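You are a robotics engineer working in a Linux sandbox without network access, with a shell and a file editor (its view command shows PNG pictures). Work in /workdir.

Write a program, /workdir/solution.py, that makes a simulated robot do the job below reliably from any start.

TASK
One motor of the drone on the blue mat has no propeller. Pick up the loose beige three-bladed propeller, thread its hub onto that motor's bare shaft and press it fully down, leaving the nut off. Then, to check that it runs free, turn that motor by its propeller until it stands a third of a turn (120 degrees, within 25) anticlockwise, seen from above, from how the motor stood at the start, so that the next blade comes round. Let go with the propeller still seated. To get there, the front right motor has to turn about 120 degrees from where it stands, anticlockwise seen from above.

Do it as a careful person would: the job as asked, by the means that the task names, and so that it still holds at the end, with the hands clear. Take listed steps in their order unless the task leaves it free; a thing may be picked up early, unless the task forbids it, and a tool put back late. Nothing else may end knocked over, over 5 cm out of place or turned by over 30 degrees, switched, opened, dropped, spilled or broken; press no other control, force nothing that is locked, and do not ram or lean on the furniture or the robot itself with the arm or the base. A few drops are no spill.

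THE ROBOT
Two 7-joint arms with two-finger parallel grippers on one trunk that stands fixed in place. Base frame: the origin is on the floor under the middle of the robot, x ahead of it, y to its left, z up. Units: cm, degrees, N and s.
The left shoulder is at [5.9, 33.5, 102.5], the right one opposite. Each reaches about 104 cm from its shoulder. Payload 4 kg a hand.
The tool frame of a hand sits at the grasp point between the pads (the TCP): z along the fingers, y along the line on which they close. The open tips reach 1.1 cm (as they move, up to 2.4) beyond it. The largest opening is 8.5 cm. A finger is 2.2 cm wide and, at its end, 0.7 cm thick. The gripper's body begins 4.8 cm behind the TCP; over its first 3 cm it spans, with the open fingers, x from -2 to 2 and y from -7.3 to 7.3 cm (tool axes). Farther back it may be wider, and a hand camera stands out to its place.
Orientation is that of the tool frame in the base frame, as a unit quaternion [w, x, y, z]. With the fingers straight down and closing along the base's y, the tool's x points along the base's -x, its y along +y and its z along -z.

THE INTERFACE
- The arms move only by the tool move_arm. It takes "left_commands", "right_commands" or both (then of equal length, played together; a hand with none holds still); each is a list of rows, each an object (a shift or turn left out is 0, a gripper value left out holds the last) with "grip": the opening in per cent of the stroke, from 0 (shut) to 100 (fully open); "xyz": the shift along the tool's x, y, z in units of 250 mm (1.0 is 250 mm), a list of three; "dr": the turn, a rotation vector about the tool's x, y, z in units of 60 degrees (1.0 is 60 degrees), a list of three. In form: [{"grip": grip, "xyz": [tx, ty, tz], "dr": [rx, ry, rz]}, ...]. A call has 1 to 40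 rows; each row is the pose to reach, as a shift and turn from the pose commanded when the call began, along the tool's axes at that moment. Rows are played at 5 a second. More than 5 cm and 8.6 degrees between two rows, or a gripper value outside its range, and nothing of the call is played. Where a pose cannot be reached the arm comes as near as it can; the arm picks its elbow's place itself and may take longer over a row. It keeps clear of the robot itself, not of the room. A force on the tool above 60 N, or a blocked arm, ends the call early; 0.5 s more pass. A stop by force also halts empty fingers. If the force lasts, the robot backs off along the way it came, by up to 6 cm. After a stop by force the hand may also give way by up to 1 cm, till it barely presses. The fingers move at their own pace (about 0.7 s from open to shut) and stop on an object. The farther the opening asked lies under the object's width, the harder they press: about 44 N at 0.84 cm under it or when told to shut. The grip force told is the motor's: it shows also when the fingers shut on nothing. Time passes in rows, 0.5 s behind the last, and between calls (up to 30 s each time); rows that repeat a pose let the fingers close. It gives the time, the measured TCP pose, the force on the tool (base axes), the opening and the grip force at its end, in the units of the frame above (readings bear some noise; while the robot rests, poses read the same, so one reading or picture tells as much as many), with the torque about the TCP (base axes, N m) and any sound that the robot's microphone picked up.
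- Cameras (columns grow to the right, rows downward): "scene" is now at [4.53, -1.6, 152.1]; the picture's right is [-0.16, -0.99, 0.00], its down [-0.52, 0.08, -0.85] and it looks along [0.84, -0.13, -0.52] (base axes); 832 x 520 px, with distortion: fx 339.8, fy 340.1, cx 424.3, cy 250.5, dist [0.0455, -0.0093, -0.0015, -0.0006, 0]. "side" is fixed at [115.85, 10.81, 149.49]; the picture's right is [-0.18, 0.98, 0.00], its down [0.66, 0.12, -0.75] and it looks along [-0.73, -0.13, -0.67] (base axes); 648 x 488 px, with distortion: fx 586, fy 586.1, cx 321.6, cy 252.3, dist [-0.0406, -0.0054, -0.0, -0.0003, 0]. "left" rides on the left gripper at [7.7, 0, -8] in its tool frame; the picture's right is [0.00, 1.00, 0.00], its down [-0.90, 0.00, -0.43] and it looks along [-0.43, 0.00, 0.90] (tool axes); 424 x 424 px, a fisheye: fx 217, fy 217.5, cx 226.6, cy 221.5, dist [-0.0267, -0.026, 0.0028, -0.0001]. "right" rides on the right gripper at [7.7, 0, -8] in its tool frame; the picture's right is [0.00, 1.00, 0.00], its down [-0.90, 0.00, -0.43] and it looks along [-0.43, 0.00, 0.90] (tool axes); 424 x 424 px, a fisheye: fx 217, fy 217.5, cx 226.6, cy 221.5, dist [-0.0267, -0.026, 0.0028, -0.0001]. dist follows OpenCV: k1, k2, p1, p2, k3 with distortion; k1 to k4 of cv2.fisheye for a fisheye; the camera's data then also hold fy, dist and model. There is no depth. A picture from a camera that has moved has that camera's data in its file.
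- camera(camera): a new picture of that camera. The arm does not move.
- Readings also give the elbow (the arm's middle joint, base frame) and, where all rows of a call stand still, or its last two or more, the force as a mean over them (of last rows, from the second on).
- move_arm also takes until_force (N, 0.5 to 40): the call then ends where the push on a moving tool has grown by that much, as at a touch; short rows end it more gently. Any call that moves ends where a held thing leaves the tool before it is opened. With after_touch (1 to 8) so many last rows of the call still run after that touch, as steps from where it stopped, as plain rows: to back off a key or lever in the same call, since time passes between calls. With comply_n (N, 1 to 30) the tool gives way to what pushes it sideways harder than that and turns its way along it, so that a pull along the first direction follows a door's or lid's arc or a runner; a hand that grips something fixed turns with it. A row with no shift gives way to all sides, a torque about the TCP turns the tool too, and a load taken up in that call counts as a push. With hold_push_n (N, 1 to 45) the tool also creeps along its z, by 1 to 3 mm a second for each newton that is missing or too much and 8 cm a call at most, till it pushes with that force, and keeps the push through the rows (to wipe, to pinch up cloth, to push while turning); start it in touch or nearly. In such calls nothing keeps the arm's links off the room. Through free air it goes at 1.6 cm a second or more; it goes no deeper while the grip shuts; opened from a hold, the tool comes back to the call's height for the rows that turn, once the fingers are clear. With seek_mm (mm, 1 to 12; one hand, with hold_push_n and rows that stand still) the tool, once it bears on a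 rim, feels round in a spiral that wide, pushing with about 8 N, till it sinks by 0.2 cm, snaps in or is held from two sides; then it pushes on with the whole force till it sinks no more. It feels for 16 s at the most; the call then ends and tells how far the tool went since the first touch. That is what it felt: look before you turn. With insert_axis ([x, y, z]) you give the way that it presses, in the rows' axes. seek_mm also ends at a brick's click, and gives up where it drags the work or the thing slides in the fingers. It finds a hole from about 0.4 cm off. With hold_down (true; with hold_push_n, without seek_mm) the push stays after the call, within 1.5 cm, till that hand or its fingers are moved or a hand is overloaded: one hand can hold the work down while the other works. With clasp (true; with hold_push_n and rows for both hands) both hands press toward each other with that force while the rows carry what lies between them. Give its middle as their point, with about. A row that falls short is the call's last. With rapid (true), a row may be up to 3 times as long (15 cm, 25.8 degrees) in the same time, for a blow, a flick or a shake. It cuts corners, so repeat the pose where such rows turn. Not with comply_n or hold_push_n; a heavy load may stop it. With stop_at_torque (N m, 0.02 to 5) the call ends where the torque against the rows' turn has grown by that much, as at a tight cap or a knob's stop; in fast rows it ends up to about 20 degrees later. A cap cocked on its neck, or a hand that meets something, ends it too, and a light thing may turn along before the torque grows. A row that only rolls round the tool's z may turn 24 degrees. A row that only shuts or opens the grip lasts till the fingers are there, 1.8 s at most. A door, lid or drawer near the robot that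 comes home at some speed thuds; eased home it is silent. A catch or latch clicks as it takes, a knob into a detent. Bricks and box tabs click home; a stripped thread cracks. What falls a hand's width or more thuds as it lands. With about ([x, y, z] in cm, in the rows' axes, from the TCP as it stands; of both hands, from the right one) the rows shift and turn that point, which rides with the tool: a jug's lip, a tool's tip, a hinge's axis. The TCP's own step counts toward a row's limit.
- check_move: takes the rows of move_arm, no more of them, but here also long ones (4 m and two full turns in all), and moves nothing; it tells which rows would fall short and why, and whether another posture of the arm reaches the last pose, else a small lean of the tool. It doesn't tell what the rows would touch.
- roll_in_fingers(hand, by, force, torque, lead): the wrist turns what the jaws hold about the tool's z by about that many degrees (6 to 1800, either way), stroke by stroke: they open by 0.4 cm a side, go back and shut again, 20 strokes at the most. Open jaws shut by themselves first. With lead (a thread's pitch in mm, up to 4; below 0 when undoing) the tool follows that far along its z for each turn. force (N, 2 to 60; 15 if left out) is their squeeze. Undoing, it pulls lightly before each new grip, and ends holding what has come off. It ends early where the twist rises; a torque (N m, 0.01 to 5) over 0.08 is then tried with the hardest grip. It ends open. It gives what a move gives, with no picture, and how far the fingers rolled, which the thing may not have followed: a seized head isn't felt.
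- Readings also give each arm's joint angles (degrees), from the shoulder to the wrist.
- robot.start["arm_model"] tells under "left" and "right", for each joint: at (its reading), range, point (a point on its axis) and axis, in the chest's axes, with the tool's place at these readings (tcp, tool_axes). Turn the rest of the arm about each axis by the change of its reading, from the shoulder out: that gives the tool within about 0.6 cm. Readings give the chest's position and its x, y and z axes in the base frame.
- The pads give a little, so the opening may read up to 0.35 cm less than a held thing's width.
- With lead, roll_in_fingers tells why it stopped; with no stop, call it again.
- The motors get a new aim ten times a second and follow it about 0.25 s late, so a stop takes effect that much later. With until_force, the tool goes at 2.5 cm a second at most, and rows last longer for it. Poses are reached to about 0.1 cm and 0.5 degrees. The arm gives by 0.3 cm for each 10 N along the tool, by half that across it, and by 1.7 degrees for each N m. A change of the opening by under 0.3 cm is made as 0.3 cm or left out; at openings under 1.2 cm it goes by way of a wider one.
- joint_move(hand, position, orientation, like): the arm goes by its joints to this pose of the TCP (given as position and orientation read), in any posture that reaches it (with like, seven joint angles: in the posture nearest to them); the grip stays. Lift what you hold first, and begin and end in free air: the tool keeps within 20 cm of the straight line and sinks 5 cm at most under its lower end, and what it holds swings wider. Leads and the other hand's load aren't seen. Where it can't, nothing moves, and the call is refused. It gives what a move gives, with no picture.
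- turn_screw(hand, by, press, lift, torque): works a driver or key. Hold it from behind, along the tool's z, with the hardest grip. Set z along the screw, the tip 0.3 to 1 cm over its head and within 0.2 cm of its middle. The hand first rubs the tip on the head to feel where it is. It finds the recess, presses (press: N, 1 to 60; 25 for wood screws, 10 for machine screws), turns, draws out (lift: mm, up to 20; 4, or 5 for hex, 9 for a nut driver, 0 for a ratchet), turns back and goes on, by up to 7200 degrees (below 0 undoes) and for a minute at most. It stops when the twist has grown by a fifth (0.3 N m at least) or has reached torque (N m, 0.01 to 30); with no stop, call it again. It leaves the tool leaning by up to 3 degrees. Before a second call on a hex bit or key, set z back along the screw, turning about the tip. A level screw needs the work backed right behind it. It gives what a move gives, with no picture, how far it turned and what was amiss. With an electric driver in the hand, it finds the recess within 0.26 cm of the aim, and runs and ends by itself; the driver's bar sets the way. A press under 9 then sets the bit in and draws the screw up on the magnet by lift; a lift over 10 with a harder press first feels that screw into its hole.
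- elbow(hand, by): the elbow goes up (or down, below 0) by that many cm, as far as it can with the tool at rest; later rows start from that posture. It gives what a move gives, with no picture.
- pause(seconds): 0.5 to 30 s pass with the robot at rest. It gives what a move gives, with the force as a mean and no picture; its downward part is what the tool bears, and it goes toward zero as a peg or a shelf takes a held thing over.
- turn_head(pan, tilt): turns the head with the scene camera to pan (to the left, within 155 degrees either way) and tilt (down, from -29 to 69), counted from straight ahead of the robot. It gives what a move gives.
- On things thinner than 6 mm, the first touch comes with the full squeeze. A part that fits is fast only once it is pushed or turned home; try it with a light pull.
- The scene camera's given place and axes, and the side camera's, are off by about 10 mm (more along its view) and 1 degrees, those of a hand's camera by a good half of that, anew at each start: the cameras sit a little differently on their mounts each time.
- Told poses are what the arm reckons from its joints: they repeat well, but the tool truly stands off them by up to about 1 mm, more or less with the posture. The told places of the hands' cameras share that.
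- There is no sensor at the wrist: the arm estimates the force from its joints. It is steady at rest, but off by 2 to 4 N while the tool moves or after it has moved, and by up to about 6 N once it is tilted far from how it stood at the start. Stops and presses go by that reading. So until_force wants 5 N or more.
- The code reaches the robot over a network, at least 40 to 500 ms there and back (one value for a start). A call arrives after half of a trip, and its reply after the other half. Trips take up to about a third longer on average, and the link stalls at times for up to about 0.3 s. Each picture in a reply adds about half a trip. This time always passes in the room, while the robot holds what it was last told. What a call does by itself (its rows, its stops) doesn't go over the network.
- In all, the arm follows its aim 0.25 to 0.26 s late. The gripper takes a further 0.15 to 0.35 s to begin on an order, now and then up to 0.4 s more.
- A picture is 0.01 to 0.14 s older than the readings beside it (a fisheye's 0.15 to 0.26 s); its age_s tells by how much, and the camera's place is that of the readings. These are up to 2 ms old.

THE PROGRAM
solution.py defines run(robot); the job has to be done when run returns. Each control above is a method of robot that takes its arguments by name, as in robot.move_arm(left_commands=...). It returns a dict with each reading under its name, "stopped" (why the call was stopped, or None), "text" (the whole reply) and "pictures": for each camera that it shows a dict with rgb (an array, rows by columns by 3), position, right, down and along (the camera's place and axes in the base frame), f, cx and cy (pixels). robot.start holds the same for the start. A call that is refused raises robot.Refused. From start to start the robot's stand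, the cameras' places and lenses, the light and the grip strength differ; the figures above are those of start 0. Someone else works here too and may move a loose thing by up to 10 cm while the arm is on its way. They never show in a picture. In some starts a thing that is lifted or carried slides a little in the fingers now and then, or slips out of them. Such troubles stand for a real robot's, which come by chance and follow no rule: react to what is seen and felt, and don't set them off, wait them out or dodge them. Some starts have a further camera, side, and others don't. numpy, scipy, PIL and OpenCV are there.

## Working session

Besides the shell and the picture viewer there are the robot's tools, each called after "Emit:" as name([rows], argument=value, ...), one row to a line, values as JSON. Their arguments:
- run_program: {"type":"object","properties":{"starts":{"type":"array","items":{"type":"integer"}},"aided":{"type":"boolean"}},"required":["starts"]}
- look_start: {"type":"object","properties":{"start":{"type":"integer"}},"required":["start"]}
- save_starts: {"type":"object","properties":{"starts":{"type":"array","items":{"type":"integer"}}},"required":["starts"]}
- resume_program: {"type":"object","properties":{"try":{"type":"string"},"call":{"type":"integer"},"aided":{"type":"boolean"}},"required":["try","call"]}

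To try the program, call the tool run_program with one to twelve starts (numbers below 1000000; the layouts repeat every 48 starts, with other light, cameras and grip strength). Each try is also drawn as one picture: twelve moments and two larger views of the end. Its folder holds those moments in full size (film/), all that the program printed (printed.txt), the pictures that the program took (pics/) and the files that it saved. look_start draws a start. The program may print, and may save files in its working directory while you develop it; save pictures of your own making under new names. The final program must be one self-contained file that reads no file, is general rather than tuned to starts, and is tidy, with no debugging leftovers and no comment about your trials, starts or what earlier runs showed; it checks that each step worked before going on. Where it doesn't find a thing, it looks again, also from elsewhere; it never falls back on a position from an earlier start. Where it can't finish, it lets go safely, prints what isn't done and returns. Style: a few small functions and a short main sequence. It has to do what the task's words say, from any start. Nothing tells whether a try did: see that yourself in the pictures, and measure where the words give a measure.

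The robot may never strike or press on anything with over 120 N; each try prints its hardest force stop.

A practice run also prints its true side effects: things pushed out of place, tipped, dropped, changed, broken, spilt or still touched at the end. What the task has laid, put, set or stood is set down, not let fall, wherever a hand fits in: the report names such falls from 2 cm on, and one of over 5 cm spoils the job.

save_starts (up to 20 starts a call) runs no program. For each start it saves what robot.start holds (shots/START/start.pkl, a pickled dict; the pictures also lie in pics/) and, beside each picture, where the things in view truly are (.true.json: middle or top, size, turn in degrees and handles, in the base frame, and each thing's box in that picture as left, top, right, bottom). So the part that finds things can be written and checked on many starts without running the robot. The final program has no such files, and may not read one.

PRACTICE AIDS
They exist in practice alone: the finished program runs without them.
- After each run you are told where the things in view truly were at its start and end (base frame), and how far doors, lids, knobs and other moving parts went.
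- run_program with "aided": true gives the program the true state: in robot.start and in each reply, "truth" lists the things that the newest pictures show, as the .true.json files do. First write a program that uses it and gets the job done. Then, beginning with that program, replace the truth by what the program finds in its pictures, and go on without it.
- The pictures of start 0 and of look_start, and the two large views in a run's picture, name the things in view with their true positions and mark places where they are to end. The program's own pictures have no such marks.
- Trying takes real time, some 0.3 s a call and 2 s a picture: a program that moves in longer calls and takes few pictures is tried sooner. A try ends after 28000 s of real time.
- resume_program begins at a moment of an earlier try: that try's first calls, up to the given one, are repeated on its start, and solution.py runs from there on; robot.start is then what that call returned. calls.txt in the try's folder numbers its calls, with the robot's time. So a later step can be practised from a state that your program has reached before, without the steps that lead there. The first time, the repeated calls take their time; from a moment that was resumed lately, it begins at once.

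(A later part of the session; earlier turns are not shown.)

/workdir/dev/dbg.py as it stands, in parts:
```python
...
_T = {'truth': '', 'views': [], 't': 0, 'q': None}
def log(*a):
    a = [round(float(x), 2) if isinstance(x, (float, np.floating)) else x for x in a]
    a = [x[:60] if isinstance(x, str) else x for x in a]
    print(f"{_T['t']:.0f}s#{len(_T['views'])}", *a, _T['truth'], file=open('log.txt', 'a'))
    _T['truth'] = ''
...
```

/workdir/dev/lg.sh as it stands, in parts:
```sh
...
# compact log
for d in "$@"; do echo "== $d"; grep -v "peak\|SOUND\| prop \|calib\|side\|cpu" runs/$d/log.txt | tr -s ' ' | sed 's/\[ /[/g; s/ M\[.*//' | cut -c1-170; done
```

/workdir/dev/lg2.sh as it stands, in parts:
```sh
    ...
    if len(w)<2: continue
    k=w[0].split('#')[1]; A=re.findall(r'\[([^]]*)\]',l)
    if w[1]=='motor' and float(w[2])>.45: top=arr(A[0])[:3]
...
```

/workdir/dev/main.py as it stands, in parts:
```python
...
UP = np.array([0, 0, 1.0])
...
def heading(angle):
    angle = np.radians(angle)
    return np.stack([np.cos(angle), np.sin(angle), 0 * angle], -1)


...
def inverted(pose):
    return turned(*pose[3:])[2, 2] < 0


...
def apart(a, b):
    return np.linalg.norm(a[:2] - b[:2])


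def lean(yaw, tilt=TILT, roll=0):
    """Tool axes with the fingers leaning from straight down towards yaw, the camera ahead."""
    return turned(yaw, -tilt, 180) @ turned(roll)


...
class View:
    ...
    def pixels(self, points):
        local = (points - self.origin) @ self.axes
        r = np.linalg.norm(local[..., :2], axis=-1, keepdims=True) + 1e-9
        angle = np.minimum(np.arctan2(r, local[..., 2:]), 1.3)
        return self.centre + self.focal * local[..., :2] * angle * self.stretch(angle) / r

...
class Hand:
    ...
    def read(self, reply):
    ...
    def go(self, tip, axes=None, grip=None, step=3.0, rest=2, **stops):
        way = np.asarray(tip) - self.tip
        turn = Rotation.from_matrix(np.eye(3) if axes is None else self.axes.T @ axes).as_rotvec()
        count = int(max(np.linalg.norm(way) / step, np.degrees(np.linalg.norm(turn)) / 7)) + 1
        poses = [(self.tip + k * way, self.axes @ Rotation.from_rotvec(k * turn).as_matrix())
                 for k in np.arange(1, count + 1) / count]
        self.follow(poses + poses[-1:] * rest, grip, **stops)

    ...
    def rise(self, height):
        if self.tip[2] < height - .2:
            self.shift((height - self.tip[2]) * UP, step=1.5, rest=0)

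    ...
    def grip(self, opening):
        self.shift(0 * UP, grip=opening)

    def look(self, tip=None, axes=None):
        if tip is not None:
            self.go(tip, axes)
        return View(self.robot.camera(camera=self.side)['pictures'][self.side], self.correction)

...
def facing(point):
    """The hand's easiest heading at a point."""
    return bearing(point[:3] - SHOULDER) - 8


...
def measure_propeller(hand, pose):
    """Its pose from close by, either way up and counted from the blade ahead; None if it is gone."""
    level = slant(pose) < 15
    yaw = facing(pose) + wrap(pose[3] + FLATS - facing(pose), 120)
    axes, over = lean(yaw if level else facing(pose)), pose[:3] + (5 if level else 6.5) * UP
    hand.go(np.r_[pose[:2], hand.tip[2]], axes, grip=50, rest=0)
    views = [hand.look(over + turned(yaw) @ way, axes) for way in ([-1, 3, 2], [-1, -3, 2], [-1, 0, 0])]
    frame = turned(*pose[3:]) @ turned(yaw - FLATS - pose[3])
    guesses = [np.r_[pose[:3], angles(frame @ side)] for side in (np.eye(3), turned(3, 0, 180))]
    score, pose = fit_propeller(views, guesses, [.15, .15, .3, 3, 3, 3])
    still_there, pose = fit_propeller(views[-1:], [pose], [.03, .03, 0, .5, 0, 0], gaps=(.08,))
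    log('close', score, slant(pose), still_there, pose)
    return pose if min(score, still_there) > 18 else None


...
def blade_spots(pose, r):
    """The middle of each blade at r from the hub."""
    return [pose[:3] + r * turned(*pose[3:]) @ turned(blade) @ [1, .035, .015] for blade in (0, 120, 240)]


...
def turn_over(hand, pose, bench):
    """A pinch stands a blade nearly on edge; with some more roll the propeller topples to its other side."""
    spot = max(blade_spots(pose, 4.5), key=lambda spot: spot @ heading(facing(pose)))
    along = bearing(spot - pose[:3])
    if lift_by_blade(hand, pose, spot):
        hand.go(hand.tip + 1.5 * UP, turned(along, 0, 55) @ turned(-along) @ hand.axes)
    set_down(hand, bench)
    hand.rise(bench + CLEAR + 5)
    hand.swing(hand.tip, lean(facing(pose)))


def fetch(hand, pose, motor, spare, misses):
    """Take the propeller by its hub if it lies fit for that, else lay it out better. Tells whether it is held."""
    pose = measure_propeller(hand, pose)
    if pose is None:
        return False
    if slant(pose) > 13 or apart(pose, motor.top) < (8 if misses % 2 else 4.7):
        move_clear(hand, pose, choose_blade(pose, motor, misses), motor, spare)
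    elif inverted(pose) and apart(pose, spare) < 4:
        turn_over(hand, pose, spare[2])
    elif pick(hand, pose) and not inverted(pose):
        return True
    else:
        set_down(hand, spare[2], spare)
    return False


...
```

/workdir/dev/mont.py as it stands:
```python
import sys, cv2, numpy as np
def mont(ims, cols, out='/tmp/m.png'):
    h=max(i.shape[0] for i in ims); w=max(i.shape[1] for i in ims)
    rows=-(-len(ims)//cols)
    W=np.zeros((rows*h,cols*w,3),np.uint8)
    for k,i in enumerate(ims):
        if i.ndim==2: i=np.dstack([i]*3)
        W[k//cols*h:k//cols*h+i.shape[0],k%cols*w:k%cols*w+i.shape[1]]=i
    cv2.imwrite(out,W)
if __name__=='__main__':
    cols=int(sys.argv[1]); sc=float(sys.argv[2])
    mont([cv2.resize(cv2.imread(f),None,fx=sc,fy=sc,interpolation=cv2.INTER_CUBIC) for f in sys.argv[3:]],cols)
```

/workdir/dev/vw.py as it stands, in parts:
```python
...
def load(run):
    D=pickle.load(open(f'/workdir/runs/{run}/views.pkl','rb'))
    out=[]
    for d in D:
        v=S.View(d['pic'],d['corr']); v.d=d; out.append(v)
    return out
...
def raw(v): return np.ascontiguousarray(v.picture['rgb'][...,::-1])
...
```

```bash
cd /workdir; for s in 37 38; do grep -h "RES" runs/045_start$s/log.txt | tr -s ' ' | sed 's/ M\[.*//' | cut -c1-150; echo; done
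```

```text
115s#19 RES False 4.5 15 0.06 0.3 z 79.97 79.96 80.02 w 0.16 0.12 False | T [55.0, -3.3, 86.3] y-148.0 t74
165s#25 RES True 3 15 -0.1 0.3 z 79.98 79.98 80.44 w 0.56 0.0 True | T [54.6, -5.5, 80.4] y120.0 t180
194s#29 RES True 3 15 0.06 0.3 z 79.99 79.98 80.58 w 0.48 0.08 False | T [54.8, -5.9, 84.2] y90.0 t119
234s#35 RES True 4.5 15 -0.1 0.3 z 79.99 79.98 80.44 w 0.32 0.0 True | T [54.7, -3.3, 80.4] y114.0 t180
277s#44 RES True 3 10 -0.1 0.5 z 79.98 79.98 80.46 w 0.52 0.08 False | T [54.7, -3.7, 84.0] y85.0 t119
317s#50 RES True 2.4 15 -0.05 0.3 z 79.99 79.98 80.48 w 0.64 0.0 True | T [54.5, -1.8, 80.4] y89.0 t180
360s#59 RES True 3.6 15 -0.05 0.3 z 79.98 79.98 80.44 w 0.48 0.0 True | T [54.2, -2.3, 80.4] y90.0 t180
388s#63 RES True 3 25 -0.1 0.3 z 79.97 79.97 80.4 w 0.52 0.0 True | T [53.9, -3.0, 80.4] y91.0 t180
417s#67 RES True 3 15 -0.2 0.3 z 79.97 79.96 80.42 w 0.6 0.08 False | T [53.8, -3.4, 83.9] y61.0 t119
457s#73 RES True 3 15 0 0.3 z 79.98 79.98 80.54 w 0.52 0.08 False | T [55.4, -2.1, 84.1] y44.0 t119

122s#19 RES False 4.5 15 0.06 0.3 z 80.07 80.07 80.75 w 0.37 0.12 False | T [55.8, 1.7, 84.7] y-150.0 t75
176s#25 RES True 3 15 -0.1 0.3 z 80.06 80.05 80.54 w 0.53 0.09 False | T [56.2, 0.2, 84.0] y98.0 t120
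219s#31 RES True 3 15 0.06 0.3 z 80.06 80.05 80.75 w 0.43 0.12 False | T [54.7, 3.1, 84.3] y77.0 t118
261s#37 RES True 4.5 15 -0.1 0.3 z 80.04 80.04 80.5 w 0.37 0.0 True | T [55.0, 3.1, 80.4] y90.0 t180
291s#41 RES True 3 10 -0.1 0.5 z 80.05 80.04 80.56 w 0.53 0.0 True | T [54.5, 2.5, 80.4] y93.0 t180
318s#45 RES False 4.5 15 0.06 0.3 z 80.07 80.07 80.23 w 0.0 0.0 True | T [54.1, 1.8, 80.4] y98.0 t180
354s#49 RES False 4.5 15 0.06 0.3 z 80.06 80.06 80.25 w 0.0 0.0 False | T [53.9, 1.8, 80.4] y97.0 t180
389s#53 RES False 4.5 15 0.06 0.3 z 80.04 80.04 80.25 w 0.0 0.0 False 
424s#57 RES True 2.4 15 -0.05 0.3 z 80.06 80.06 80.45 w 0.59 0.0 True 
455s#61 RES False 4.5 15 0.06 0.3 z 80.06 80.07 80.28 w 0.0 0.0 False | T [53.3, 0.8, 80.4] y102.0 t180
488s#65 RES False 4.5 15 0.06 0.3 z 80.08 80.08 80.25 w 0.0 0.0 True | T [53.1, 0.4, 80.4] y102.0 t180
522s#69 RES False 4.5 15 0.06 0.3 z 80.06 80.06 80.23 w 0.0 0.0 True 
557s#73 RES False 4.5 15 0.06 0.3 z 80.03 80.04 80.25 w 0.0 0.0 True | T [52.7, -0.9, 80.4] y111.0 t180
591s#77 RES False 4.5 15 0.06 0.3 z 80.05 80.06 80.26 w 0.0 0.0 True | T [52.5, -1.6, 80.4] y115.0 t180
628s#81 RES False 4.5 15 0.06 0.3 z 80.04 80.03 80.25 w 0.0 0.0 False | T [52.4, -2.1, 80.4] y120.0 t180
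664s#85 RES False 4.5 15 0.06 0.3 z 80.05 80.06 80.27 w 0.0 0.0 False | T [52.5, -2.8, 80.4] y127.0 t180
699s#89 RES False 4.5 15 0.06 0.3 z 80.05 80.05 80.64 w 0.28 0.0 True | T [51.5, -3.0, 80.4] y124.0 t180
734s#93 RES True 3.6 15 -0.05 0.3 z 80.06 80.05 80.5 w 0.47 0.0 True | T [51.4, -3.9, 80.4] y128.0 t180
765s#97 RES True 3 25 -0.1 0.3 z 80.06 80.07 80.6 w 0.53 0.12 False | T [51.6, -4.3, 84.3] y96.0 t118
809s#103 RES True 3 15 -0.2 0.3 z 80.08 80.07 80.52 w 0.53 0.03 False | T [54.5, 2.9, 83.9] y81.0 t118
847s#109 RES True 3 15 0 0.3 z 80.07 80.07 80.59 w 0.43 0.0 True | T [55.1, 2.3, 80.4] y95.0 t180
```

```bash
cd /workdir; grep -h "close" runs/045_start38/log.txt | tr -s ' ' | sed 's/ M\[.*//' | cut -c1-150; cat dev/vw.py | head -30
```

```text
65s#15 close 51.88 1.04 54.52 [60.97 4.73 80.55 2.58 -1.02 -0.23] | T [62.3, 4.5, 80.4] y-90.0 t2
105s#18 close 51.08 0.81 62.21 [54.49 1.51 80.52 -0.09 0.76 -0.27] | T [55.8, 1.2, 80.4] y-93.0 t0
159s#24 close 56.53 0.95 56.99 [ 55.24 -0.51 80.44 35.33 0.91 180.25] | T [56.1, 0.5, 80.4] y128.0 t180
202s#30 close 57.53 0.48 64.12 [ 53.4 2.77 80.48 16.62 0.48 -179.94] | T [54.6, 3.4, 80.4] y109.0 t180
245s#36 close 52.88 0.79 54.78 [ 54.01 3.1 80.46 -1.73 0.46 -180.64] | T [55.3, 3.3, 80.4] y91.0 t180
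275s#40 close 53.37 0.67 59.03 [ 53.69 2.9 80.48 -2.72 0.66 179.85] | T [55.0, 3.1, 80.4] y90.0 t180
305s#44 close 20.09 18.29 26.7 [ 54.04 2.65 80.74 -10.06 18.27 0.76] | T [54.5, 2.5, 80.4] y93.0 t180
338s#48 close 18.15 5.78 18.29 [53.42 1.84 80.43 -2.73 5.77 -0.4 ] | T [54.1, 1.8, 80.4] y98.0 t180
373s#52 close 21.94 8.51 27.71 [53.25 1.8 80.48 -4.08 8.35 1.66] | T [53.9, 1.8, 80.4] y97.0 t180
409s#56 close 19.04 12.84 22.61 [ 53.21 1.49 80.5 0.1 4.25 192.13] 
438s#60 close 19.96 7.12 25.39 [52.82 0.86 80.44 0.43 4.52 5.51] 
474s#64 close 22.33 8.29 26.28 [52.68 0.72 80.49 1.26 7.54 3.46] | T [53.3, 0.8, 80.4] y102.0 t180
508s#68 close 22.14 7.93 29.05 [52.53 0.37 80.46 1.52 7.64 2.14] | T [53.1, 0.4, 80.4] y102.0 t180
542s#72 close 19.17 20.92 22.15 [52.34 -0.3 81.44 6.26 20.92 -0.16] 
576s#76 close 20.1 18.07 21.88 [52.08 -1.06 81. 10.15 17.91 -2.48] | T [52.7, -0.9, 80.4] y111.0 t180
612s#80 close 19.5 19.24 22.65 [51.91 -1.74 81.16 13.39 19.13 -2.14] | T [52.5, -1.6, 80.4] y115.0 t180
648s#84 close 20.04 19.87 20.13 [51.86 -2.34 81.25 19.43 19.83 -1.27] | T [52.4, -2.1, 80.4] y120.0 t180
683s#88 close 41.66 1.65 41.69 [51.52 -3.76 80.3 32.02 0.78 1.46] | T [52.5, -2.8, 80.4] y127.0 t180
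718s#92 close 55.76 0.54 61.56 [ 50.49 -3.9 80.46 31.58 0.43 180.33] | T [51.5, -3.0, 80.4] y124.0 t180
748s#96 close 52.48 1.31 52.78 [ 50.52 -4.9 80.49 35.62 0.88 180.98] | T [51.4, -3.9, 80.4] y128.0 t180
792s#102 close 58.82 0.54 60.41 [ 53.43 2.43 80.44 21.02 0.38 180.39] | T [54.6, 3.2, 80.4] y114.0 t180
831s#108 close 54.54 0.69 59.23 [ 54.14 2.8 80.5 -1.42 0.34 179.4 ] | T [55.4, 3.0, 80.4] y91.0 t180
861s#112 close 47.85 0.95 50.44 [ 53.75 1.94 80.45 2.61 0.71 180.63] | T [55.1, 2.3, 80.4] y95.0 t180
import sys; sys.path[:0]=['/workdir','/workdir/dev']
import pickle, numpy as np, cv2, importlib.util
from mont import mont
sp=importlib.util.spec_from_file_location('S','/workdir/dev/main.py'); S=importlib.util.module_from_spec(sp); sp.loader.exec_module(S); S.log=print
np.set_printoptions(precision=2,suppress=True,linewidth=200)
def load(run):
    D=pickle.load(open(f'/workdir/runs/{run}/views.pkl','rb'))
    out=[]
    for d in D:
        v=S.View(d['pic'],d['corr']); v.d=d; out.append(v)
    return out
def plan(v,c,half,res):
    uv=v.pixels(S.grid(np.array(c[:3],float),half,res))[::-1,::-1].astype(np.float32)
    return np.ascontiguousarray(cv2.remap(v.picture['rgb'],np.ascontiguousarray(uv[...,0]),np.ascontiguousarray(uv[...,1]),cv2.INTER_CUBIC)[...,::-1])
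def raw(v): return np.ascontiguousarray(v.picture['rgb'][...,::-1])
def over(v,pose,zoom=3,half=70):
    c=v.pixels(pose[:3]); im=raw(v); M=np.array([[zoom,0,zoom*(half-c[0])],[0,zoom,zoom*(half-c[1])]])
    out=cv2.warpAffine(im,M,(2*half*zoom,)*2,flags=cv2.INTER_CUBIC)
    for p in v.pixels(S.EDGE@S.turned(*pose[3:]).T+pose[:3]): cv2.circle(out,tuple(np.int32(M@[*p,1])),1,(0,0,255),-1)
    return out
if __name__=='__main__':
    V=load(sys.argv[1]); ks=[int(k) for k in sys.argv[2:]]
    mont([cv2.putText(raw(V[k-1]),str(k),(5,20),0,.7,(0,255,0),2) for k in ks],min(3,len(ks)))
```

```bash
cd /workdir; python3 - <<'P'
import glob,re,numpy as np
rows=[]
for f in sorted(glob.glob('runs/0[2-4]*/log.txt')):
    if f.split('/')[1][:3] in('043','045'): continue
    last=None
    for l in open(f):
        w=l.split()
        if len(w)>2 and w[1]=='prop':
            m=re.search(r'\] (\S+) \[',l); last=('p',float(m.group(1))) if m else None
        if len(w)>2 and w[1]=='fallen':
            try: last=('f',float(w[2]))
            except: pass
        if len(w)>4 and w[1]=='close' and last:
            try:
                nums=[float(x) for x in l[:l.index('[')].split()[2:]]
            except: continue
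            t=re.search(r' t(\d+)',l)
            rows.append((f.split('/')[1],last[0],last[1],nums[0],nums[-1],t and int(t.group(1))))
P=[r for r in rows if r[1]=='p']; F=[r for r in rows if r[1]=='f']
print(len(P),len(F))
print('p', np.percentile([min(r[3:5]) for r in P],[0,2,5,10,25,50,90]).round(0))
print('f', np.percentile([min(r[3:5]) for r in F],[0,2,5,10,25,50,90]).round(0))
for r in sorted(P,key=lambda r:min(r[3:5]))[:22]: print(r)
P
```

```text
298 192
p [ 1.  7. 32. 38. 44. 50. 58.]
f [13. 15. 25. 31. 33. 36. 44.]
('039_start32', 'p', 44.49, 1.95, 1.16, 0)
('039_start32', 'p', 42.63, 3.51, 2.38, 1)
('039_start32', 'p', 48.18, 2.7, 2.51, 0)
('039_start32', 'p', 40.91, 4.83, 5.94, 0)
('034_start34', 'p', 27.91, 5.14, 8.12, 2)
('039_start32', 'p', 42.77, 7.18, 8.21, 1)
('039_start32', 'p', 70.14, 7.83, 7.33, 0)
('039_start32', 'p', 43.01, 13.68, 18.97, 0)
('039_start32', 'p', 41.08, 14.52, 15.74, 0)
('021_start101', 'p', 29.82, 28.3, 33.85, 26)
('039_start32', 'p', 41.08, 29.98, 36.32, 0)
('021_start101', 'p', 28.7, 30.34, 41.18, 26)
('021_start101', 'p', 31.81, 31.01, 41.13, 26)
('021_start101', 'p', 42.48, 31.38, 39.28, 26)
('021_start101', 'p', 31.96, 31.42, 40.44, 26)
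('039_start32', 'p', 43.01, 31.94, 34.56, 0)
('039_start32', 'p', 36.7, 32.12, 34.91, 0)
('021_start101', 'p', 30.87, 32.26, 40.96, 26)
('039_start32', 'p', 70.14, 32.57, 36.57, 0)
('039_start32', 'p', 40.91, 32.61, 37.69, 0)
('039_start32', 'p', 42.63, 33.54, 36.05, 0)
('021_start202', 'p', 52.89, 34.09, 39.96, 0)
```

```bash
cd /workdir; cat dev/mont.py; python3 - <<'P'
import sys; sys.path[:0]=['/workdir/dev']
from vw import *
V=load('044_start33')
import re
out=[]
for k,v in enumerate(V):
    m=[t for t in v.d['truth'] if t['name']=='front right motor']
    if not m: continue
    c=np.array(m[0]['centre'],float); d=np.linalg.norm(v.origin-c)
    out.append((k,round(d,1),m[0]['now'], round(np.degrees(np.arccos((v.origin-c)[2]/d)))))
print(out)
P
```

```text
import sys, cv2, numpy as np
def mont(ims, cols, out='/tmp/m.png'):
    h=max(i.shape[0] for i in ims); w=max(i.shape[1] for i in ims)
    rows=-(-len(ims)//cols)
    W=np.zeros((rows*h,cols*w,3),np.uint8)
    for k,i in enumerate(ims):
        if i.ndim==2: i=np.dstack([i]*3)
        W[k//cols*h:k//cols*h+i.shape[0],k%cols*w:k%cols*w+i.shape[1]]=i
    cv2.imwrite(out,W)
if __name__=='__main__':
    cols=int(sys.argv[1]); sc=float(sys.argv[2])
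    mont([cv2.resize(cv2.imread(f),None,fx=sc,fy=sc,interpolation=cv2.INTER_CUBIC) for f in sys.argv[3:]],cols)
[(0, np.float64(38.6), -0.0, 28), (1, np.float64(36.5), -0.0, 20), (2, np.float64(27.6), -0.0, 31), (3, np.float64(25.1), -0.0, 19), (4, np.float64(24.0), -0.0, 16), (5, np.float64(24.7), -0.0, 17), (6, np.float64(26.2), -0.0, 26), (7, np.float64(23.9), -0.0, 8), (8, np.float64(17.8), -0.0, 13), (9, np.float64(17.9), -0.0, 16), (10, np.float64(29.7), -0.0, 37), (11, np.float64(32.0), -0.0, 42), (12, np.float64(28.0), -0.0, 51), (13, np.float64(23.9), -0.0, 42), (14, np.float64(24.4), -0.0, 50), (15, np.float64(30.5), -0.0, 55), (16, np.float64(26.9), -0.0, 49), (17, np.float64(27.4), -0.0, 55), (18, np.float64(29.8), -0.0, 37), (19, np.float64(31.9), -0.0, 42), (20, np.float64(26.8), -0.0, 49), (21, np.float64(27.3), -0.0, 50), (22, np.float64(25.6), -0.0, 53), (28, np.float64(29.7), -0.0, 37), (29, np.float64(31.9), -0.0, 42), (30, np.float64(28.1), -0.0, 52), (31, np.float64(28.2), -0.0, 51), (32, np.float64(26.8), -0.0, 55), (33, np.float64(29.8), -0.0, 37), (34, np.float64(32.0), -0.0, 42), (35, np.float64(27.5), -0.0, 50), (36, np.float64(24.3), -0.0, 43), (37, np.float64(24.4), -0.0, 50), (38, np.float64(29.8), -0.0, 37), (39, np.float64(32.0), -0.0, 42), (40, np.float64(27.6), -0.0, 50), (41, np.float64(24.4), -0.0, 43), (42, np.float64(24.5), -0.0, 50), (43, np.float64(21.0), 0.0, 5), (44, np.float64(29.7), 0.0, 37), (45, np.float64(32.1), 0.0, 42), (46, np.float64(27.0), 0.0, 28), (47, np.float64(25.2), 0.0, 19), (48, np.float64(25.1), 0.0, 19), (49, np.float64(27.0), 0.0, 28), (50, np.float64(21.3), 0.0, 12), (51, np.float64(21.2), 0.0, 12), (52, np.float64(19.1), 0.0, 10), (53, np.float64(29.7), 39.4, 37), (54, np.float64(31.9), 39.4, 42), (55, np.float64(27.0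), 39.4, 28), (56, np.float64(25.2), 39.4, 19), (57, np.float64(25.1), 39.4, 19), (58, np.float64(27.0), 39.4, 28), (59, np.float64(18.8), 39.4, 11), (60, np.float64(19.1), 39.4, 16), (61, np.float64(16.8), 39.4, 11), (62, np.float64(29.7), 39.4, 37), (63, np.float64(32.0), 39.4, 42), (64, np.float64(22.0), 39.4, 36), (65, np.float64(24.3), 39.4, 43), (66, np.float64(21.4), 39.4, 43), (67, np.float64(21.0), 39.4, 4), (68, np.float64(29.7), 39.4, 37), (69, np.float64(31.9), 39.4, 42), (70, np.float64(27.0), 39.4, 28), (71, np.float64(25.3), 39.4, 19), (72, np.float64(25.1), 39.4, 19), (73, np.float64(27.0), 39.4, 28), (74, np.float64(19.4), 39.4, 19), (75, np.float64(19.6), 39.4, 21), (76, np.float64(17.4), 39.4, 20), (77, np.float64(17.8), 39.4, 12), (78, np.float64(18.2), 39.4, 16), (79, np.float64(18.5), 39.4, 7), (80, np.float64(18.6), 39.4, 9), (81, np.float64(18.4), 42.6, 7), (82, np.float64(18.6), 42.6, 9), (83, np.float64(18.5), 173.6, 7), (84, np.float64(18.6), 173.6, 9)]
```

```bash
cd /workdir; python3 - <<'P'
import sys; sys.path[:0]=['/workdir/dev']
from vw import *
V=load('044_start33')
ims=[]
for k in (8,9,77,78,14,65):
    v=V[k]; c=np.array([t for t in v.d['truth'] if t['name']=='front right motor'][0]['centre'],float)
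    p=v.pixels(c); z=6; h=32
    M=np.array([[z,0,z*(h-p[0])],[0,z,z*(h-p[1])]])
    ims.append(cv2.warpAffine(raw(v),M,(2*h*z,)*2,flags=cv2.INTER_CUBIC))
mont(ims,3)
P
```

```text
(no output)
```

View /tmp/m.png

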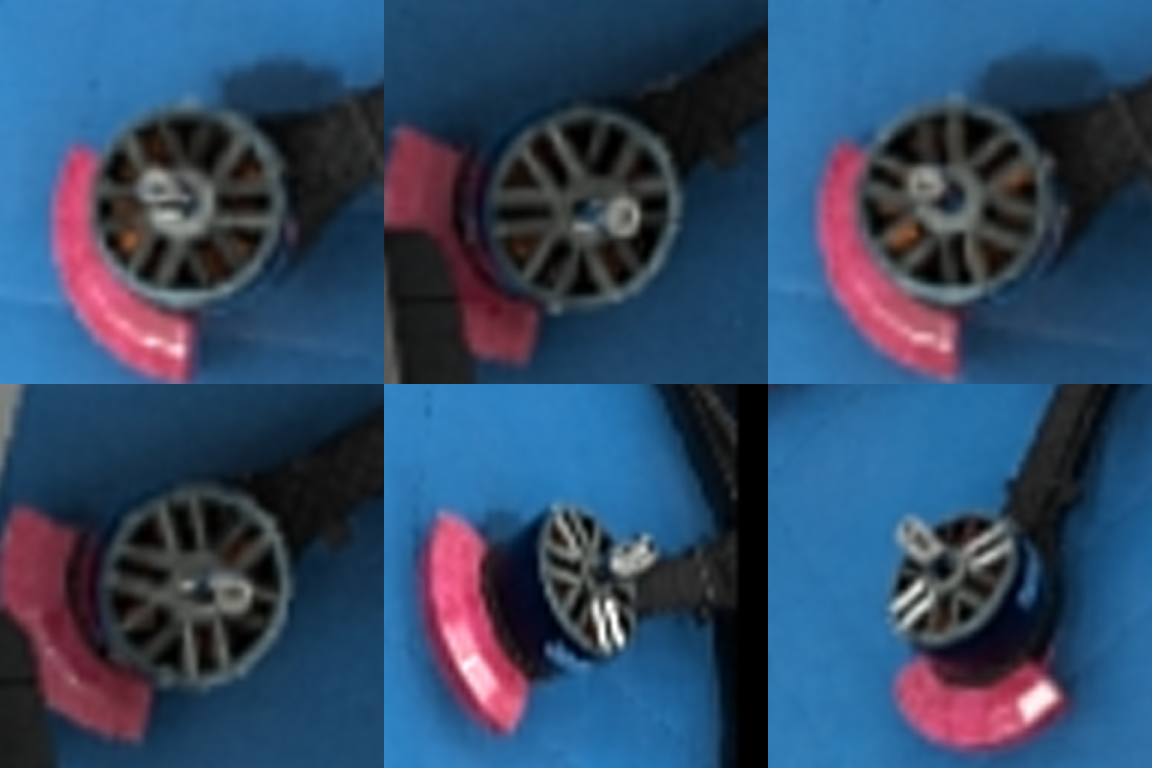

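```bash
cd /workdir; cat > dev/side.py <<'P'
import sys; sys.path[:0]=['/workdir/dev']
from vw import *
def top_of(run):
    import re
    for l in open(f'/workdir/runs/{run}/log.txt'):
        w=l.split()
        if len(w)>2 and w[1]=='motor' and float(w[2])>.45: return np.array(re.findall(r'\[([^]]*)\]',l)[0].split(),float)
def unwrap(v,top,R=1.38):
    a=np.arange(0,360,1.0); h=np.arange(0,-1.9,-.04)
    P=top[:3]+R*S.heading(a)[None]+h[:,None,None]*S.UP
    uv=v.pixels(P).astype(np.float32)
    im=cv2.remap(v.picture['rgb'],uv[...,0].copy(),uv[...,1].copy(),cv2.INTER_CUBIC)[...,::-1].copy()
    d=v.origin-top[:3]; d/=np.linalg.norm(d)
    c=S.heading(a)@d
    im[:,c<.1]=40
    return im
if __name__=='__main__':
    run=sys.argv[1]; V=load(run); top=top_of(run); ims=[]
    for k in map(int,sys.argv[2:]):
        v=V[k]; m=[t for t in v.d['truth'] if t['name']=='front right motor']
        im=cv2.resize(unwrap(v,top),None,fx=1.6,fy=1.3); im=np.uint8(255*(im/255)**.7)
        ims.append(cv2.putText(im,f"{k} {m[0]['now'] if m else ''}",(3,15),0,.5,(0,255,0),1))
    mont(ims,2)
P
python3 dev/side.py 044_start33 0 2 6 10 11 12 13 14 15 16 44 45 46 49 53 54 55 58 62 63 64 65 66 68
```

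```text
(no output)
```

View /tmp/m.png

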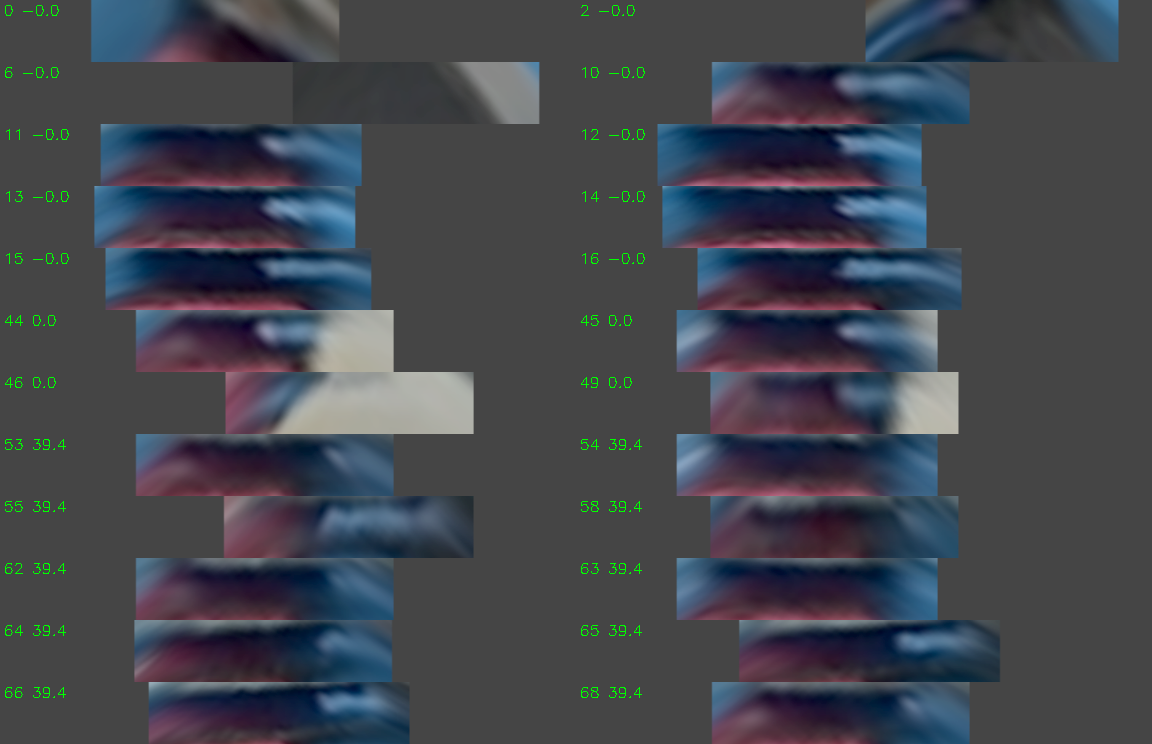

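```bash
cd /workdir; cp dev/main.py dev/main_044.py; python3 - <<'P'
s=open('dev/main.py').read()
def rep(a,b):
    global s
    assert s.count(a)==1,(a,s.count(a)); s=s.replace(a,b)
rep("return pose if min(score, still_there) > 18 else None","return pose if min(score, still_there) > (25 if level else 18) else None")
rep("spot = max(blade_spots(pose, 4.5), key","spot = max(blade_spots(pose, 3), key")
rep("elif inverted(pose) and apart(pose, spare) < 4:","elif inverted(pose) and apart(pose, spare) < 6:")
open('dev/main.py','w').write(s)
P
cat > dev/exp_side.py <<'E'

# ---- side views (development only)
def side_views(hand, top):
    hand.rise(top[2] + 8); hand.grip(100)
    for side in (-45, 0, 45):
        yaw = facing(top) + side
        hand.look(top + 8 * UP - 17 * heading(yaw), lean(facing(top) + side / 2, 45))
    log('SIDE')
_mount, _push = mount, push_blade
def mount(hand, mat, motor):
    side_views(hand, motor.top)
    return _mount(hand, mat, motor)
def push_blade(hand, motor, yaw, by):
    side_views(hand, motor.top); hand.go(motor.top + 8 * UP, lean(facing(motor.top)))
    _T['n'] = _T.get('n', 0) + 1
    return _push(hand, motor, yaw, [-50, 95, 40][_T['n'] - 1] if _T['n'] <= 3 else by)
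E
cat dev/main.py dev/dbg.py dev/exp_side.py > solution.py; python3 -m py_compile solution.py
```

```text
(no output)
```

Emit:
run_program(starts=[1,2,3,4,5,6], aided=true)

```text
start 1: the program ran to its end; ended at 274 s after 157 calls; force stops 0; side effects: none; picture: runs/046_start1/film.png
truly, at the start (base frame, cm): front right motor middle [80.3, -3.0, 83.1], turned to -0.0 degrees (shut 0.0, open 360.0)
truly, at the end (base frame, cm): front right motor middle [80.2, -3.0, 83.1], turned to 113.6 degrees (shut 0.0, open 360.0); propeller middle [80.1, -1.7, 84.2], turned 13.0 degrees; front battery strap middle [89.1, -12.3, 86.5], turned to -0.1 degrees (shut -12.0, open 35.0); rear battery strap middle [91.6, -11.7, 86.5], turned to 0.0 degrees (shut -12.0, open 35.0); racing drone middle [86.8, -12.2, 85.3], turned 117.0 degrees; propeller middle [94.6, -2.6, 84.2], turned -90.0 degrees; rear right motor middle [93.8, -3.3, 83.1], turned to 0.0 degrees (shut 0.0, open 360.0); solder reel middle [84.5, 17.0, 84.3], turned to -0.0 degrees (shut 0.0, open 360.0); propeller nut middle [79.8, -21.1, 84.8], turned -90.0 degrees; propeller middle [79.6, -22.5, 84.2], turned -90.0 degrees; printed camera mount middle [74.5, 17.0, 81.2], turned -90.0 degrees; front left motor middle [79.8, -21.1, 83.1], turned to 0.0 degrees (shut 0.0, open 360.0); solder dispenser middle [83.6, 17.0, 82.9], turned -90.0 degrees; silicone work mat middle [89.7, -12.5, 80.8], turned -90.0 degrees; propeller nut middle [93.4, -21.4, 84.8], turned -90.0 degrees; propeller middle [92.6, -20.5, 84.2], turned -90.0 degrees
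truly, parts that move: front right motor turns from 0 (shut) to 360 (open) degrees: -0 at the start, -49.5 to 113.6 on the way, 113.6 at the end; front left motor turns from 0 (shut) to 360 (open) degrees: -0 at the start, -0 to -0 on the way, 0 at the end; front battery strap turns from -12 (shut) to 35 (open) degrees: -0 at the start, -0.1 to -0 on the way, -0.1 at the end; rear battery strap turns from -12 (shut) to 35 (open) degrees: 0 at the start, 0 to 0 on the way, 0 at the end; solder reel turns from 0 (shut) to 360 (open) degrees: -0 at the start, -0 to -0 on the way, -0 at the end; rear right motor turns from 0 (shut) to 360 (open) degrees: -0 at the start, -0 to -0 on the way, 0 at the end; rear left motor turns from 0 (shut) to 360 (open) degrees: -0 at the start, -0 to -0 on the way, -0 at the end; inner screw box lid turns from 0 (shut) to 150 (open) degrees: -0 at the start, -0 to -0 on the way, -0 at the end
Done: the propeller is seated and the motor has turned by 115 degrees.

start 2: the program ran to its end; ended at 242 s after 158 calls; force stops 0; side effects: none; picture: runs/046_start2/film.png
truly, at the start (base frame, cm): front right motor middle [75.3, -3.0, 83.1], turned to -0.0 degrees (shut 0.0, open 360.0); propeller middle [62.3, 9.5, 80.4], turned -90.0 degrees; printed camera mount middle [69.5, 17.0, 81.2], turned -90.0 degrees; circuit board middle [70.0, 24.0, 80.6], turned -90.0 degrees; circuit board middle [70.0, 29.0, 80.6], turned -82.0 degrees
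truly, at the end (base frame, cm): front right motor middle [75.3, -3.0, 83.1], turned to 116.6 degrees (shut 0.0, open 360.0); propeller middle [75.0, -1.6, 84.2], turned 19.0 degrees; front battery strap middle [84.1, -12.3, 86.5], turned to -0.0 degrees (shut -12.0, open 35.0); rear battery strap middle [86.7, -11.7, 86.5], turned to 0.0 degrees (shut -12.0, open 35.0); racing drone middle [81.8, -12.2, 85.3], turned 117.0 degrees; propeller middle [89.7, -2.6, 84.2], turned -90.0 degrees; rear right motor middle [88.9, -3.3, 83.1], turned to -0.0 degrees (shut 0.0, open 360.0); solder reel middle [79.5, 17.0, 84.3], turned to -0.0 degrees (shut 0.0, open 360.0); propeller nut middle [74.8, -21.1, 84.8], turned -90.0 degrees; propeller middle [74.6, -22.4, 84.2], turned -90.0 degrees; printed camera mount middle [69.5, 17.0, 81.2], turned -90.0 degrees; front left motor middle [74.8, -21.1, 83.1], turned to 0.0 degrees (shut 0.0, open 360.0); solder dispenser middle [78.6, 17.0, 82.9], turned -90.0 degrees; silicone work mat middle [84.8, -12.5, 80.8], turned -90.0 degrees; propeller nut middle [88.4, -21.4, 84.8], turned -90.0 degrees; propeller middle [87.7, -20.5, 84.2], turned -90.0 degrees
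truly, parts that move: front right motor turns from 0 (shut) to 360 (open) degrees: -0 at the start, -56.2 to 116.6 on the way, 116.6 at the end; front left motor turns from 0 (shut) to 360 (open) degrees: -0 at the start, -0 to -0 on the way, 0 at the end; front battery strap turns from -12 (shut) to 35 (open) degrees: -0 at the start, -0 to -0 on the way, -0 at the end; rear battery strap turns from -12 (shut) to 35 (open) degrees: 0 at the start, 0 to 0 on the way, 0 at the end; rear right motor turns from 0 (shut) to 360 (open) degrees: -0 at the start, -0 to -0 on the way, -0 at the end; rear left motor turns from 0 (shut) to 360 (open) degrees: -0 at the start, -0 to -0 on the way, 0 at the end; solder reel turns from 0 (shut) to 360 (open) degrees: -0 at the start, -0 to -0 on the way, -0 at the end; inner screw box lid turns from 0 (shut) to 150 (open) degrees: -0 at the start, -0 to -0 on the way, -0 at the end
Done: the propeller is seated and the motor has turned by 117 degrees.

start 3: the program ran to its end; ended at 277 s after 156 calls; force stops 0; side effects: none; picture: runs/046_start3/film.png
truly, at the start (base frame, cm): front right motor middle [75.3, -13.0, 83.1], turned to -0.0 degrees (shut 0.0, open 360.0)
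truly, at the end (base frame, cm): front right motor middle [75.2, -13.0, 83.1], turned to 114.5 degrees (shut 0.0, open 360.0); propeller middle [75.2, -11.6, 84.2], turned 9.0 degrees; front battery strap middle [84.1, -22.3, 86.5], turned to -0.1 degrees (shut -12.0, open 35.0); rear battery strap middle [86.6, -21.7, 86.5], turned to 0.0 degrees (shut -12.0, open 35.0); propeller nut middle [88.8, -13.3, 84.8], turned -90.0 degrees; racing drone middle [81.8, -22.2, 85.3], turned 117.0 degrees; propeller middle [89.7, -12.6, 84.2], turned -90.0 degrees; rear right motor middle [88.8, -13.3, 83.1], turned to -0.0 degrees (shut 0.0, open 360.0); solder reel middle [79.5, 7.0, 84.3], turned to -0.0 degrees (shut 0.0, open 360.0); propeller nut middle [74.8, -31.1, 84.8], turned -90.0 degrees; propeller middle [74.6, -32.5, 84.2], turned -90.0 degrees; printed camera mount middle [69.5, 7.0, 81.2], turned -90.0 degrees; solder dispenser middle [78.6, 7.0, 82.9], turned -90.0 degrees; front left motor middle [74.8, -31.1, 83.1], turned to 0.0 degrees (shut 0.0, open 360.0); silicone work mat middle [84.7, -22.5, 80.8], turned -90.0 degrees; propeller nut middle [93.7, -9.2, 81.0], turned -90.0 degrees
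truly, parts that move: front right motor turns from 0 (shut) to 360 (open) degrees: -0 at the start, -56 to 114.5 on the way, 114.5 at the end; front left motor turns from 0 (shut) to 360 (open) degrees: -0 at the start, -0 to -0 on the way, 0 at the end; solder reel turns from 0 (shut) to 360 (open) degrees: -0 at the start, -0 to -0 on the way, -0 at the end; front battery strap turns from -12 (shut) to 35 (open) degrees: -0 at the start, -0.1 to -0 on the way, -0.1 at the end; rear battery strap turns from -12 (shut) to 35 (open) degrees: 0 at the start, 0 to 0 on the way, 0 at the end; rear right motor turns from 0 (shut) to 360 (open) degrees: -0 at the start, -0 to -0 on the way, -0 at the end; rear left motor turns from 0 (shut) to 360 (open) degrees: -0 at the start, -0 to -0 on the way, -0 at the end; brass insert slides from 0 (shut) to 5 (open) mm: 0 at the start, 0 to 0 on the way, 0 at the end
Done: the propeller is seated and the motor has turned by 116 degrees.

start 4: the program ran to its end; ended at 294 s after 166 calls; force stops 0; side effects: none; picture: runs/046_start4/film.png
truly, at the start (base frame, cm): front right motor middle [75.3, -8.0, 83.1], turned to -0.0 degrees (shut 0.0, open 360.0); propeller middle [62.3, 4.5, 80.4], turned -90.0 degrees; printed camera mount middle [69.5, 12.0, 81.2], turned -90.0 degrees; circuit board middle [70.0, 19.0, 80.6], turned -90.0 degrees; propeller nut middle [74.8, -26.1, 84.8], turned -90.0 degrees; circuit board middle [70.0, 24.0, 80.6], turned -82.0 degrees; propeller middle [74.6, -27.4, 84.2], turned -90.0 degrees; front left motor middle [74.8, -26.1, 83.1], turned to -0.0 degrees (shut 0.0, open 360.0); solder reel middle [79.5, 12.0, 84.3], turned to -0.0 degrees (shut 0.0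, open 360.0)
truly, at the end (base frame, cm): front right motor middle [75.3, -8.0, 83.1], turned to 117.0 degrees (shut 0.0, open 360.0); propeller middle [75.2, -6.6, 84.2], turned 10.0 degrees; front battery strap middle [84.1, -17.3, 86.5], turned to -0.0 degrees (shut -12.0, open 35.0); rear battery strap middle [86.7, -16.7, 86.5], turned to 0.0 degrees (shut -12.0, open 35.0); racing drone middle [81.8, -17.2, 85.3], turned 117.0 degrees; propeller middle [89.7, -7.6, 84.2], turned -90.0 degrees; rear right motor middle [88.9, -8.3, 83.1], turned to -0.0 degrees (shut 0.0, open 360.0); solder reel middle [79.5, 12.0, 84.3], turned to -0.0 degrees (shut 0.0, open 360.0); propeller nut middle [74.8, -26.1, 84.8], turned -90.0 degrees; propeller middle [74.6, -27.4, 84.2], turned -90.0 degrees; printed camera mount middle [69.5, 12.0, 81.2], turned -90.0 degrees; front left motor middle [74.8, -26.1, 83.1], turned to -0.0 degrees (shut 0.0, open 360.0); solder dispenser middle [78.6, 12.0, 82.9], turned -90.0 degrees; silicone work mat middle [84.8, -17.5, 80.8], turned -90.0 degrees; propeller nut middle [88.4, -26.4, 84.8], turned -90.0 degrees; propeller middle [87.7, -25.5, 84.2], turned -90.0 degrees
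truly, parts that move: front right motor turns from 0 (shut) to 360 (open) degrees: -0 at the start, -60.6 to 117 on the way, 117 at the end; front left motor turns from 0 (shut) to 360 (open) degrees: -0 at the start, -0 to -0 on the way, -0 at the end; solder reel turns from 0 (shut) to 360 (open) degrees: -0 at the start, -0 to -0 on the way, -0 at the end; front battery strap turns from -12 (shut) to 35 (open) degrees: -0 at the start, -0 to -0 on the way, -0 at the end; rear battery strap turns from -12 (shut) to 35 (open) degrees: 0 at the start, 0 to 0 on the way, 0 at the end; rear right motor turns from 0 (shut) to 360 (open) degrees: -0 at the start, -0 to -0 on the way, -0 at the end; rear left motor turns from 0 (shut) to 360 (open) degrees: -0 at the start, -0 to -0 on the way, -0 at the end; inner screw box lid turns from 0 (shut) to 150 (open) degrees: -0 at the start, -0 to -0 on the way, -0 at the end
Done: the propeller is seated and the motor has turned by 117 degrees.

start 5: the program ran to its end; ended at 262 s after 166 calls; force stops 0; side effects: none; picture: runs/046_start5/film.png
truly, at the start (base frame, cm): front right motor middle [80.3, -8.0, 83.1], turned to -0.0 degrees (shut 0.0, open 360.0); propeller middle [67.3, 4.5, 80.4], turned -90.0 degrees; printed camera mount middle [74.5, 12.0, 81.2], turned -90.0 degrees; circuit board middle [75.0, 19.0, 80.6], turned -90.0 degrees; circuit board middle [75.0, 24.0, 80.6], turned -82.0 degrees
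truly, at the end (base frame, cm): front right motor middle [80.3, -8.0, 83.1], turned to 118.4 degrees (shut 0.0, open 360.0); propeller middle [80.1, -6.6, 84.2], turned 18.0 degrees; front battery strap middle [89.1, -17.3, 86.5], turned to -0.1 degrees (shut -12.0, open 35.0); rear battery strap middle [91.7, -16.7, 86.5], turned to 0.0 degrees (shut -12.0, open 35.0); racing drone middle [86.8, -17.2, 85.3], turned 117.0 degrees; propeller nut middle [93.9, -8.3, 84.8], turned -90.0 degrees; propeller middle [94.7, -7.6, 84.2], turned -90.0 degrees; rear right motor middle [93.9, -8.3, 83.1], turned to -0.0 degrees (shut 0.0, open 360.0); solder reel middle [84.5, 12.0, 84.3], turned to -0.0 degrees (shut 0.0, open 360.0); propeller nut middle [79.8, -26.1, 84.8], turned -90.0 degrees; propeller middle [79.6, -27.5, 84.2], turned -90.0 degrees; printed camera mount middle [74.5, 12.0, 81.2], turned -90.0 degrees; front left motor middle [79.8, -26.1, 83.1], turned to -0.0 degrees (shut 0.0, open 360.0); solder dispenser middle [83.6, 12.0, 82.9], turned -90.0 degrees; silicone work mat middle [89.8, -17.5, 80.8], turned -90.0 degrees; propeller nut middle [93.4, -26.4, 84.8], turned -90.0 degrees
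truly, parts that move: front right motor turns from 0 (shut) to 360 (open) degrees: -0 at the start, -62.1 to 118.4 on the way, 118.4 at the end; front left motor turns from 0 (shut) to 360 (open) degrees: -0 at the start, -0 to -0 on the way, -0 at the end; front battery strap turns from -12 (shut) to 35 (open) degrees: -0 at the start, -0.1 to -0 on the way, -0.1 at the end; rear battery strap turns from -12 (shut) to 35 (open) degrees: 0 at the start, 0 to 0 on the way, 0 at the end; solder reel turns from 0 (shut) to 360 (open) degrees: -0 at the start, -0 to -0 on the way, -0 at the end; rear right motor turns from 0 (shut) to 360 (open) degrees: -0 at the start, -0 to -0 on the way, -0 at the end; rear left motor turns from 0 (shut) to 360 (open) degrees: -0 at the start, -0 to -0 on the way, -0 at the end; inner screw box lid turns from 0 (shut) to 150 (open) degrees: -0 at the start, -0 to -0 on the way, -0 at the end
Done: the propeller is seated and the motor has turned by 119 degrees.

start 6: the program ran to its end; ended at 241 s after 157 calls; force stops 0; side effects: none; picture: runs/046_start6/film.png
truly, at the start (base frame, cm): front right motor middle [80.3, -3.0, 83.1], turned to -0.0 degrees (shut 0.0, open 360.0); propeller middle [67.3, 9.5, 80.4], turned -90.0 degrees; printed camera mount middle [74.5, 17.0, 81.2], turned -90.0 degrees
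truly, at the end (base frame, cm): front right motor middle [80.3, -3.0, 83.1], turned to 116.4 degrees (shut 0.0, open 360.0); propeller middle [80.1, -1.6, 84.2], turned 14.0 degrees; front battery strap middle [89.1, -12.3, 86.5], turned to -0.1 degrees (shut -12.0, open 35.0); rear battery strap middle [91.7, -11.7, 86.5], turned to 0.0 degrees (shut -12.0, open 35.0); racing drone middle [86.8, -12.2, 85.3], turned 117.0 degrees; propeller nut middle [93.9, -3.3, 84.8], turned -90.0 degrees; propeller middle [94.7, -2.6, 84.2], turned -90.0 degrees; rear right motor middle [93.9, -3.3, 83.1], turned to -0.0 degrees (shut 0.0, open 360.0); solder reel middle [84.5, 17.0, 84.3], turned to -0.0 degrees (shut 0.0, open 360.0); propeller nut middle [79.8, -21.1, 84.8], turned -90.0 degrees; propeller middle [79.6, -22.5, 84.2], turned -90.0 degrees; printed camera mount middle [74.5, 17.0, 81.2], turned -90.0 degrees; front left motor middle [79.8, -21.1, 83.1], turned to -0.0 degrees (shut 0.0, open 360.0); solder dispenser middle [83.6, 17.0, 82.9], turned -90.0 degrees; silicone work mat middle [89.8, -12.5, 80.8], turned -90.0 degrees; propeller nut middle [93.4, -21.4, 84.8], turned -90.0 degrees
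truly, parts that move: front right motor turns from 0 (shut) to 360 (open) degrees: -0 at the start, -62.7 to 116.4 on the way, 116.4 at the end; front left motor turns from 0 (shut) to 360 (open) degrees: -0 at the start, -0 to -0 on the way, -0 at the end; front battery strap turns from -12 (shut) to 35 (open) degrees: -0 at the start, -0.1 to -0 on the way, -0.1 at the end; rear battery strap turns from -12 (shut) to 35 (open) degrees: 0 at the start, 0 to 0 on the way, 0 at the end; solder reel turns from 0 (shut) to 360 (open) degrees: -0 at the start, -0 to -0 on the way, -0 at the end; rear right motor turns from 0 (shut) to 360 (open) degrees: -0 at the start, -0 to -0 on the way, -0 at the end; rear left motor turns from 0 (shut) to 360 (open) degrees: -0 at the start, -0 to -0 on the way, -0 at the end; inner screw box lid turns from 0 (shut) to 150 (open) degrees: -0 at the start, -0 to -0 on the way, -0 at the end
Done: the propeller is seated and the motor has turned by 117 degrees.
```

```bash
cd /workdir; grep -h "lowered" runs/046*/log.txt | tr -s ' ' | cut -c1-130; cat > dev/side2.py <<'P'
from side import *
def sets(run):
    V=load(run); top=top_of(run); out=[]
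    for l in open(f'/workdir/runs/{run}/log.txt'):
        if ' SIDE' in l:
            k=int(l.split()[0].split('#')[1]); vs=V[k-3:k]
            m=[t['now'] for v in vs for t in v.d['truth'] if t['name']=='front right motor']
            out.append((vs,m[0]))
    return top,out
if __name__=='__main__':
    ims=[]
    for run in sys.argv[1:]:
        top,ss=sets(run)
        for vs,m in ss:
            for v in vs:
                im=cv2.resize(unwrap(v,top)[:,60:340],None,fx=1.4,fy=1.); im=np.uint8(255*(im/255)**.7)
                ims.append(cv2.putText(im,f"{m}",(3,15),0,.5,(0,255,0),1))
    mont(ims,3)
P
cd dev; python3 side2.py 046_start1 046_start3 046_start5
```

```text
112s#20 lowered [[4, 2], [0, 2]] [-0.02 0.02 0.98] 1.25 None 
101s#20 lowered [[-1, 6], [-7, 0], [0, -1]] [0.05 0.02 1.08] 1.24 None 
112s#20 lowered [[-2, 12], [1, -1]] [-0.01 0.01 1.12] 1.25 None 
112s#20 lowered [[-1, 0], [5, -6], [-1, 2]] [ 0. -0.09 2.19] 1.2 touch F[ 0.3 -0.2 -1.5] 
130s#22 lowered [[8, 2], [2, -1]] [ 0.01 -0.01 1.01] 1.2 None 
101s#20 lowered [[8, -1], [-3, 4], [5, -6], [-1, 2]] [ 0.06 -0.05 2.16] 1.19 touch F[0.6 0.5 1.5] 
117s#22 lowered [[-12, 3], [2, 0]] [-0.01 -0.01 1.03] 1.19 None 
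97s#20 lowered [[-2, 2], [0, 2]] [0.01 0.01 1.04] 1.2 None 
```

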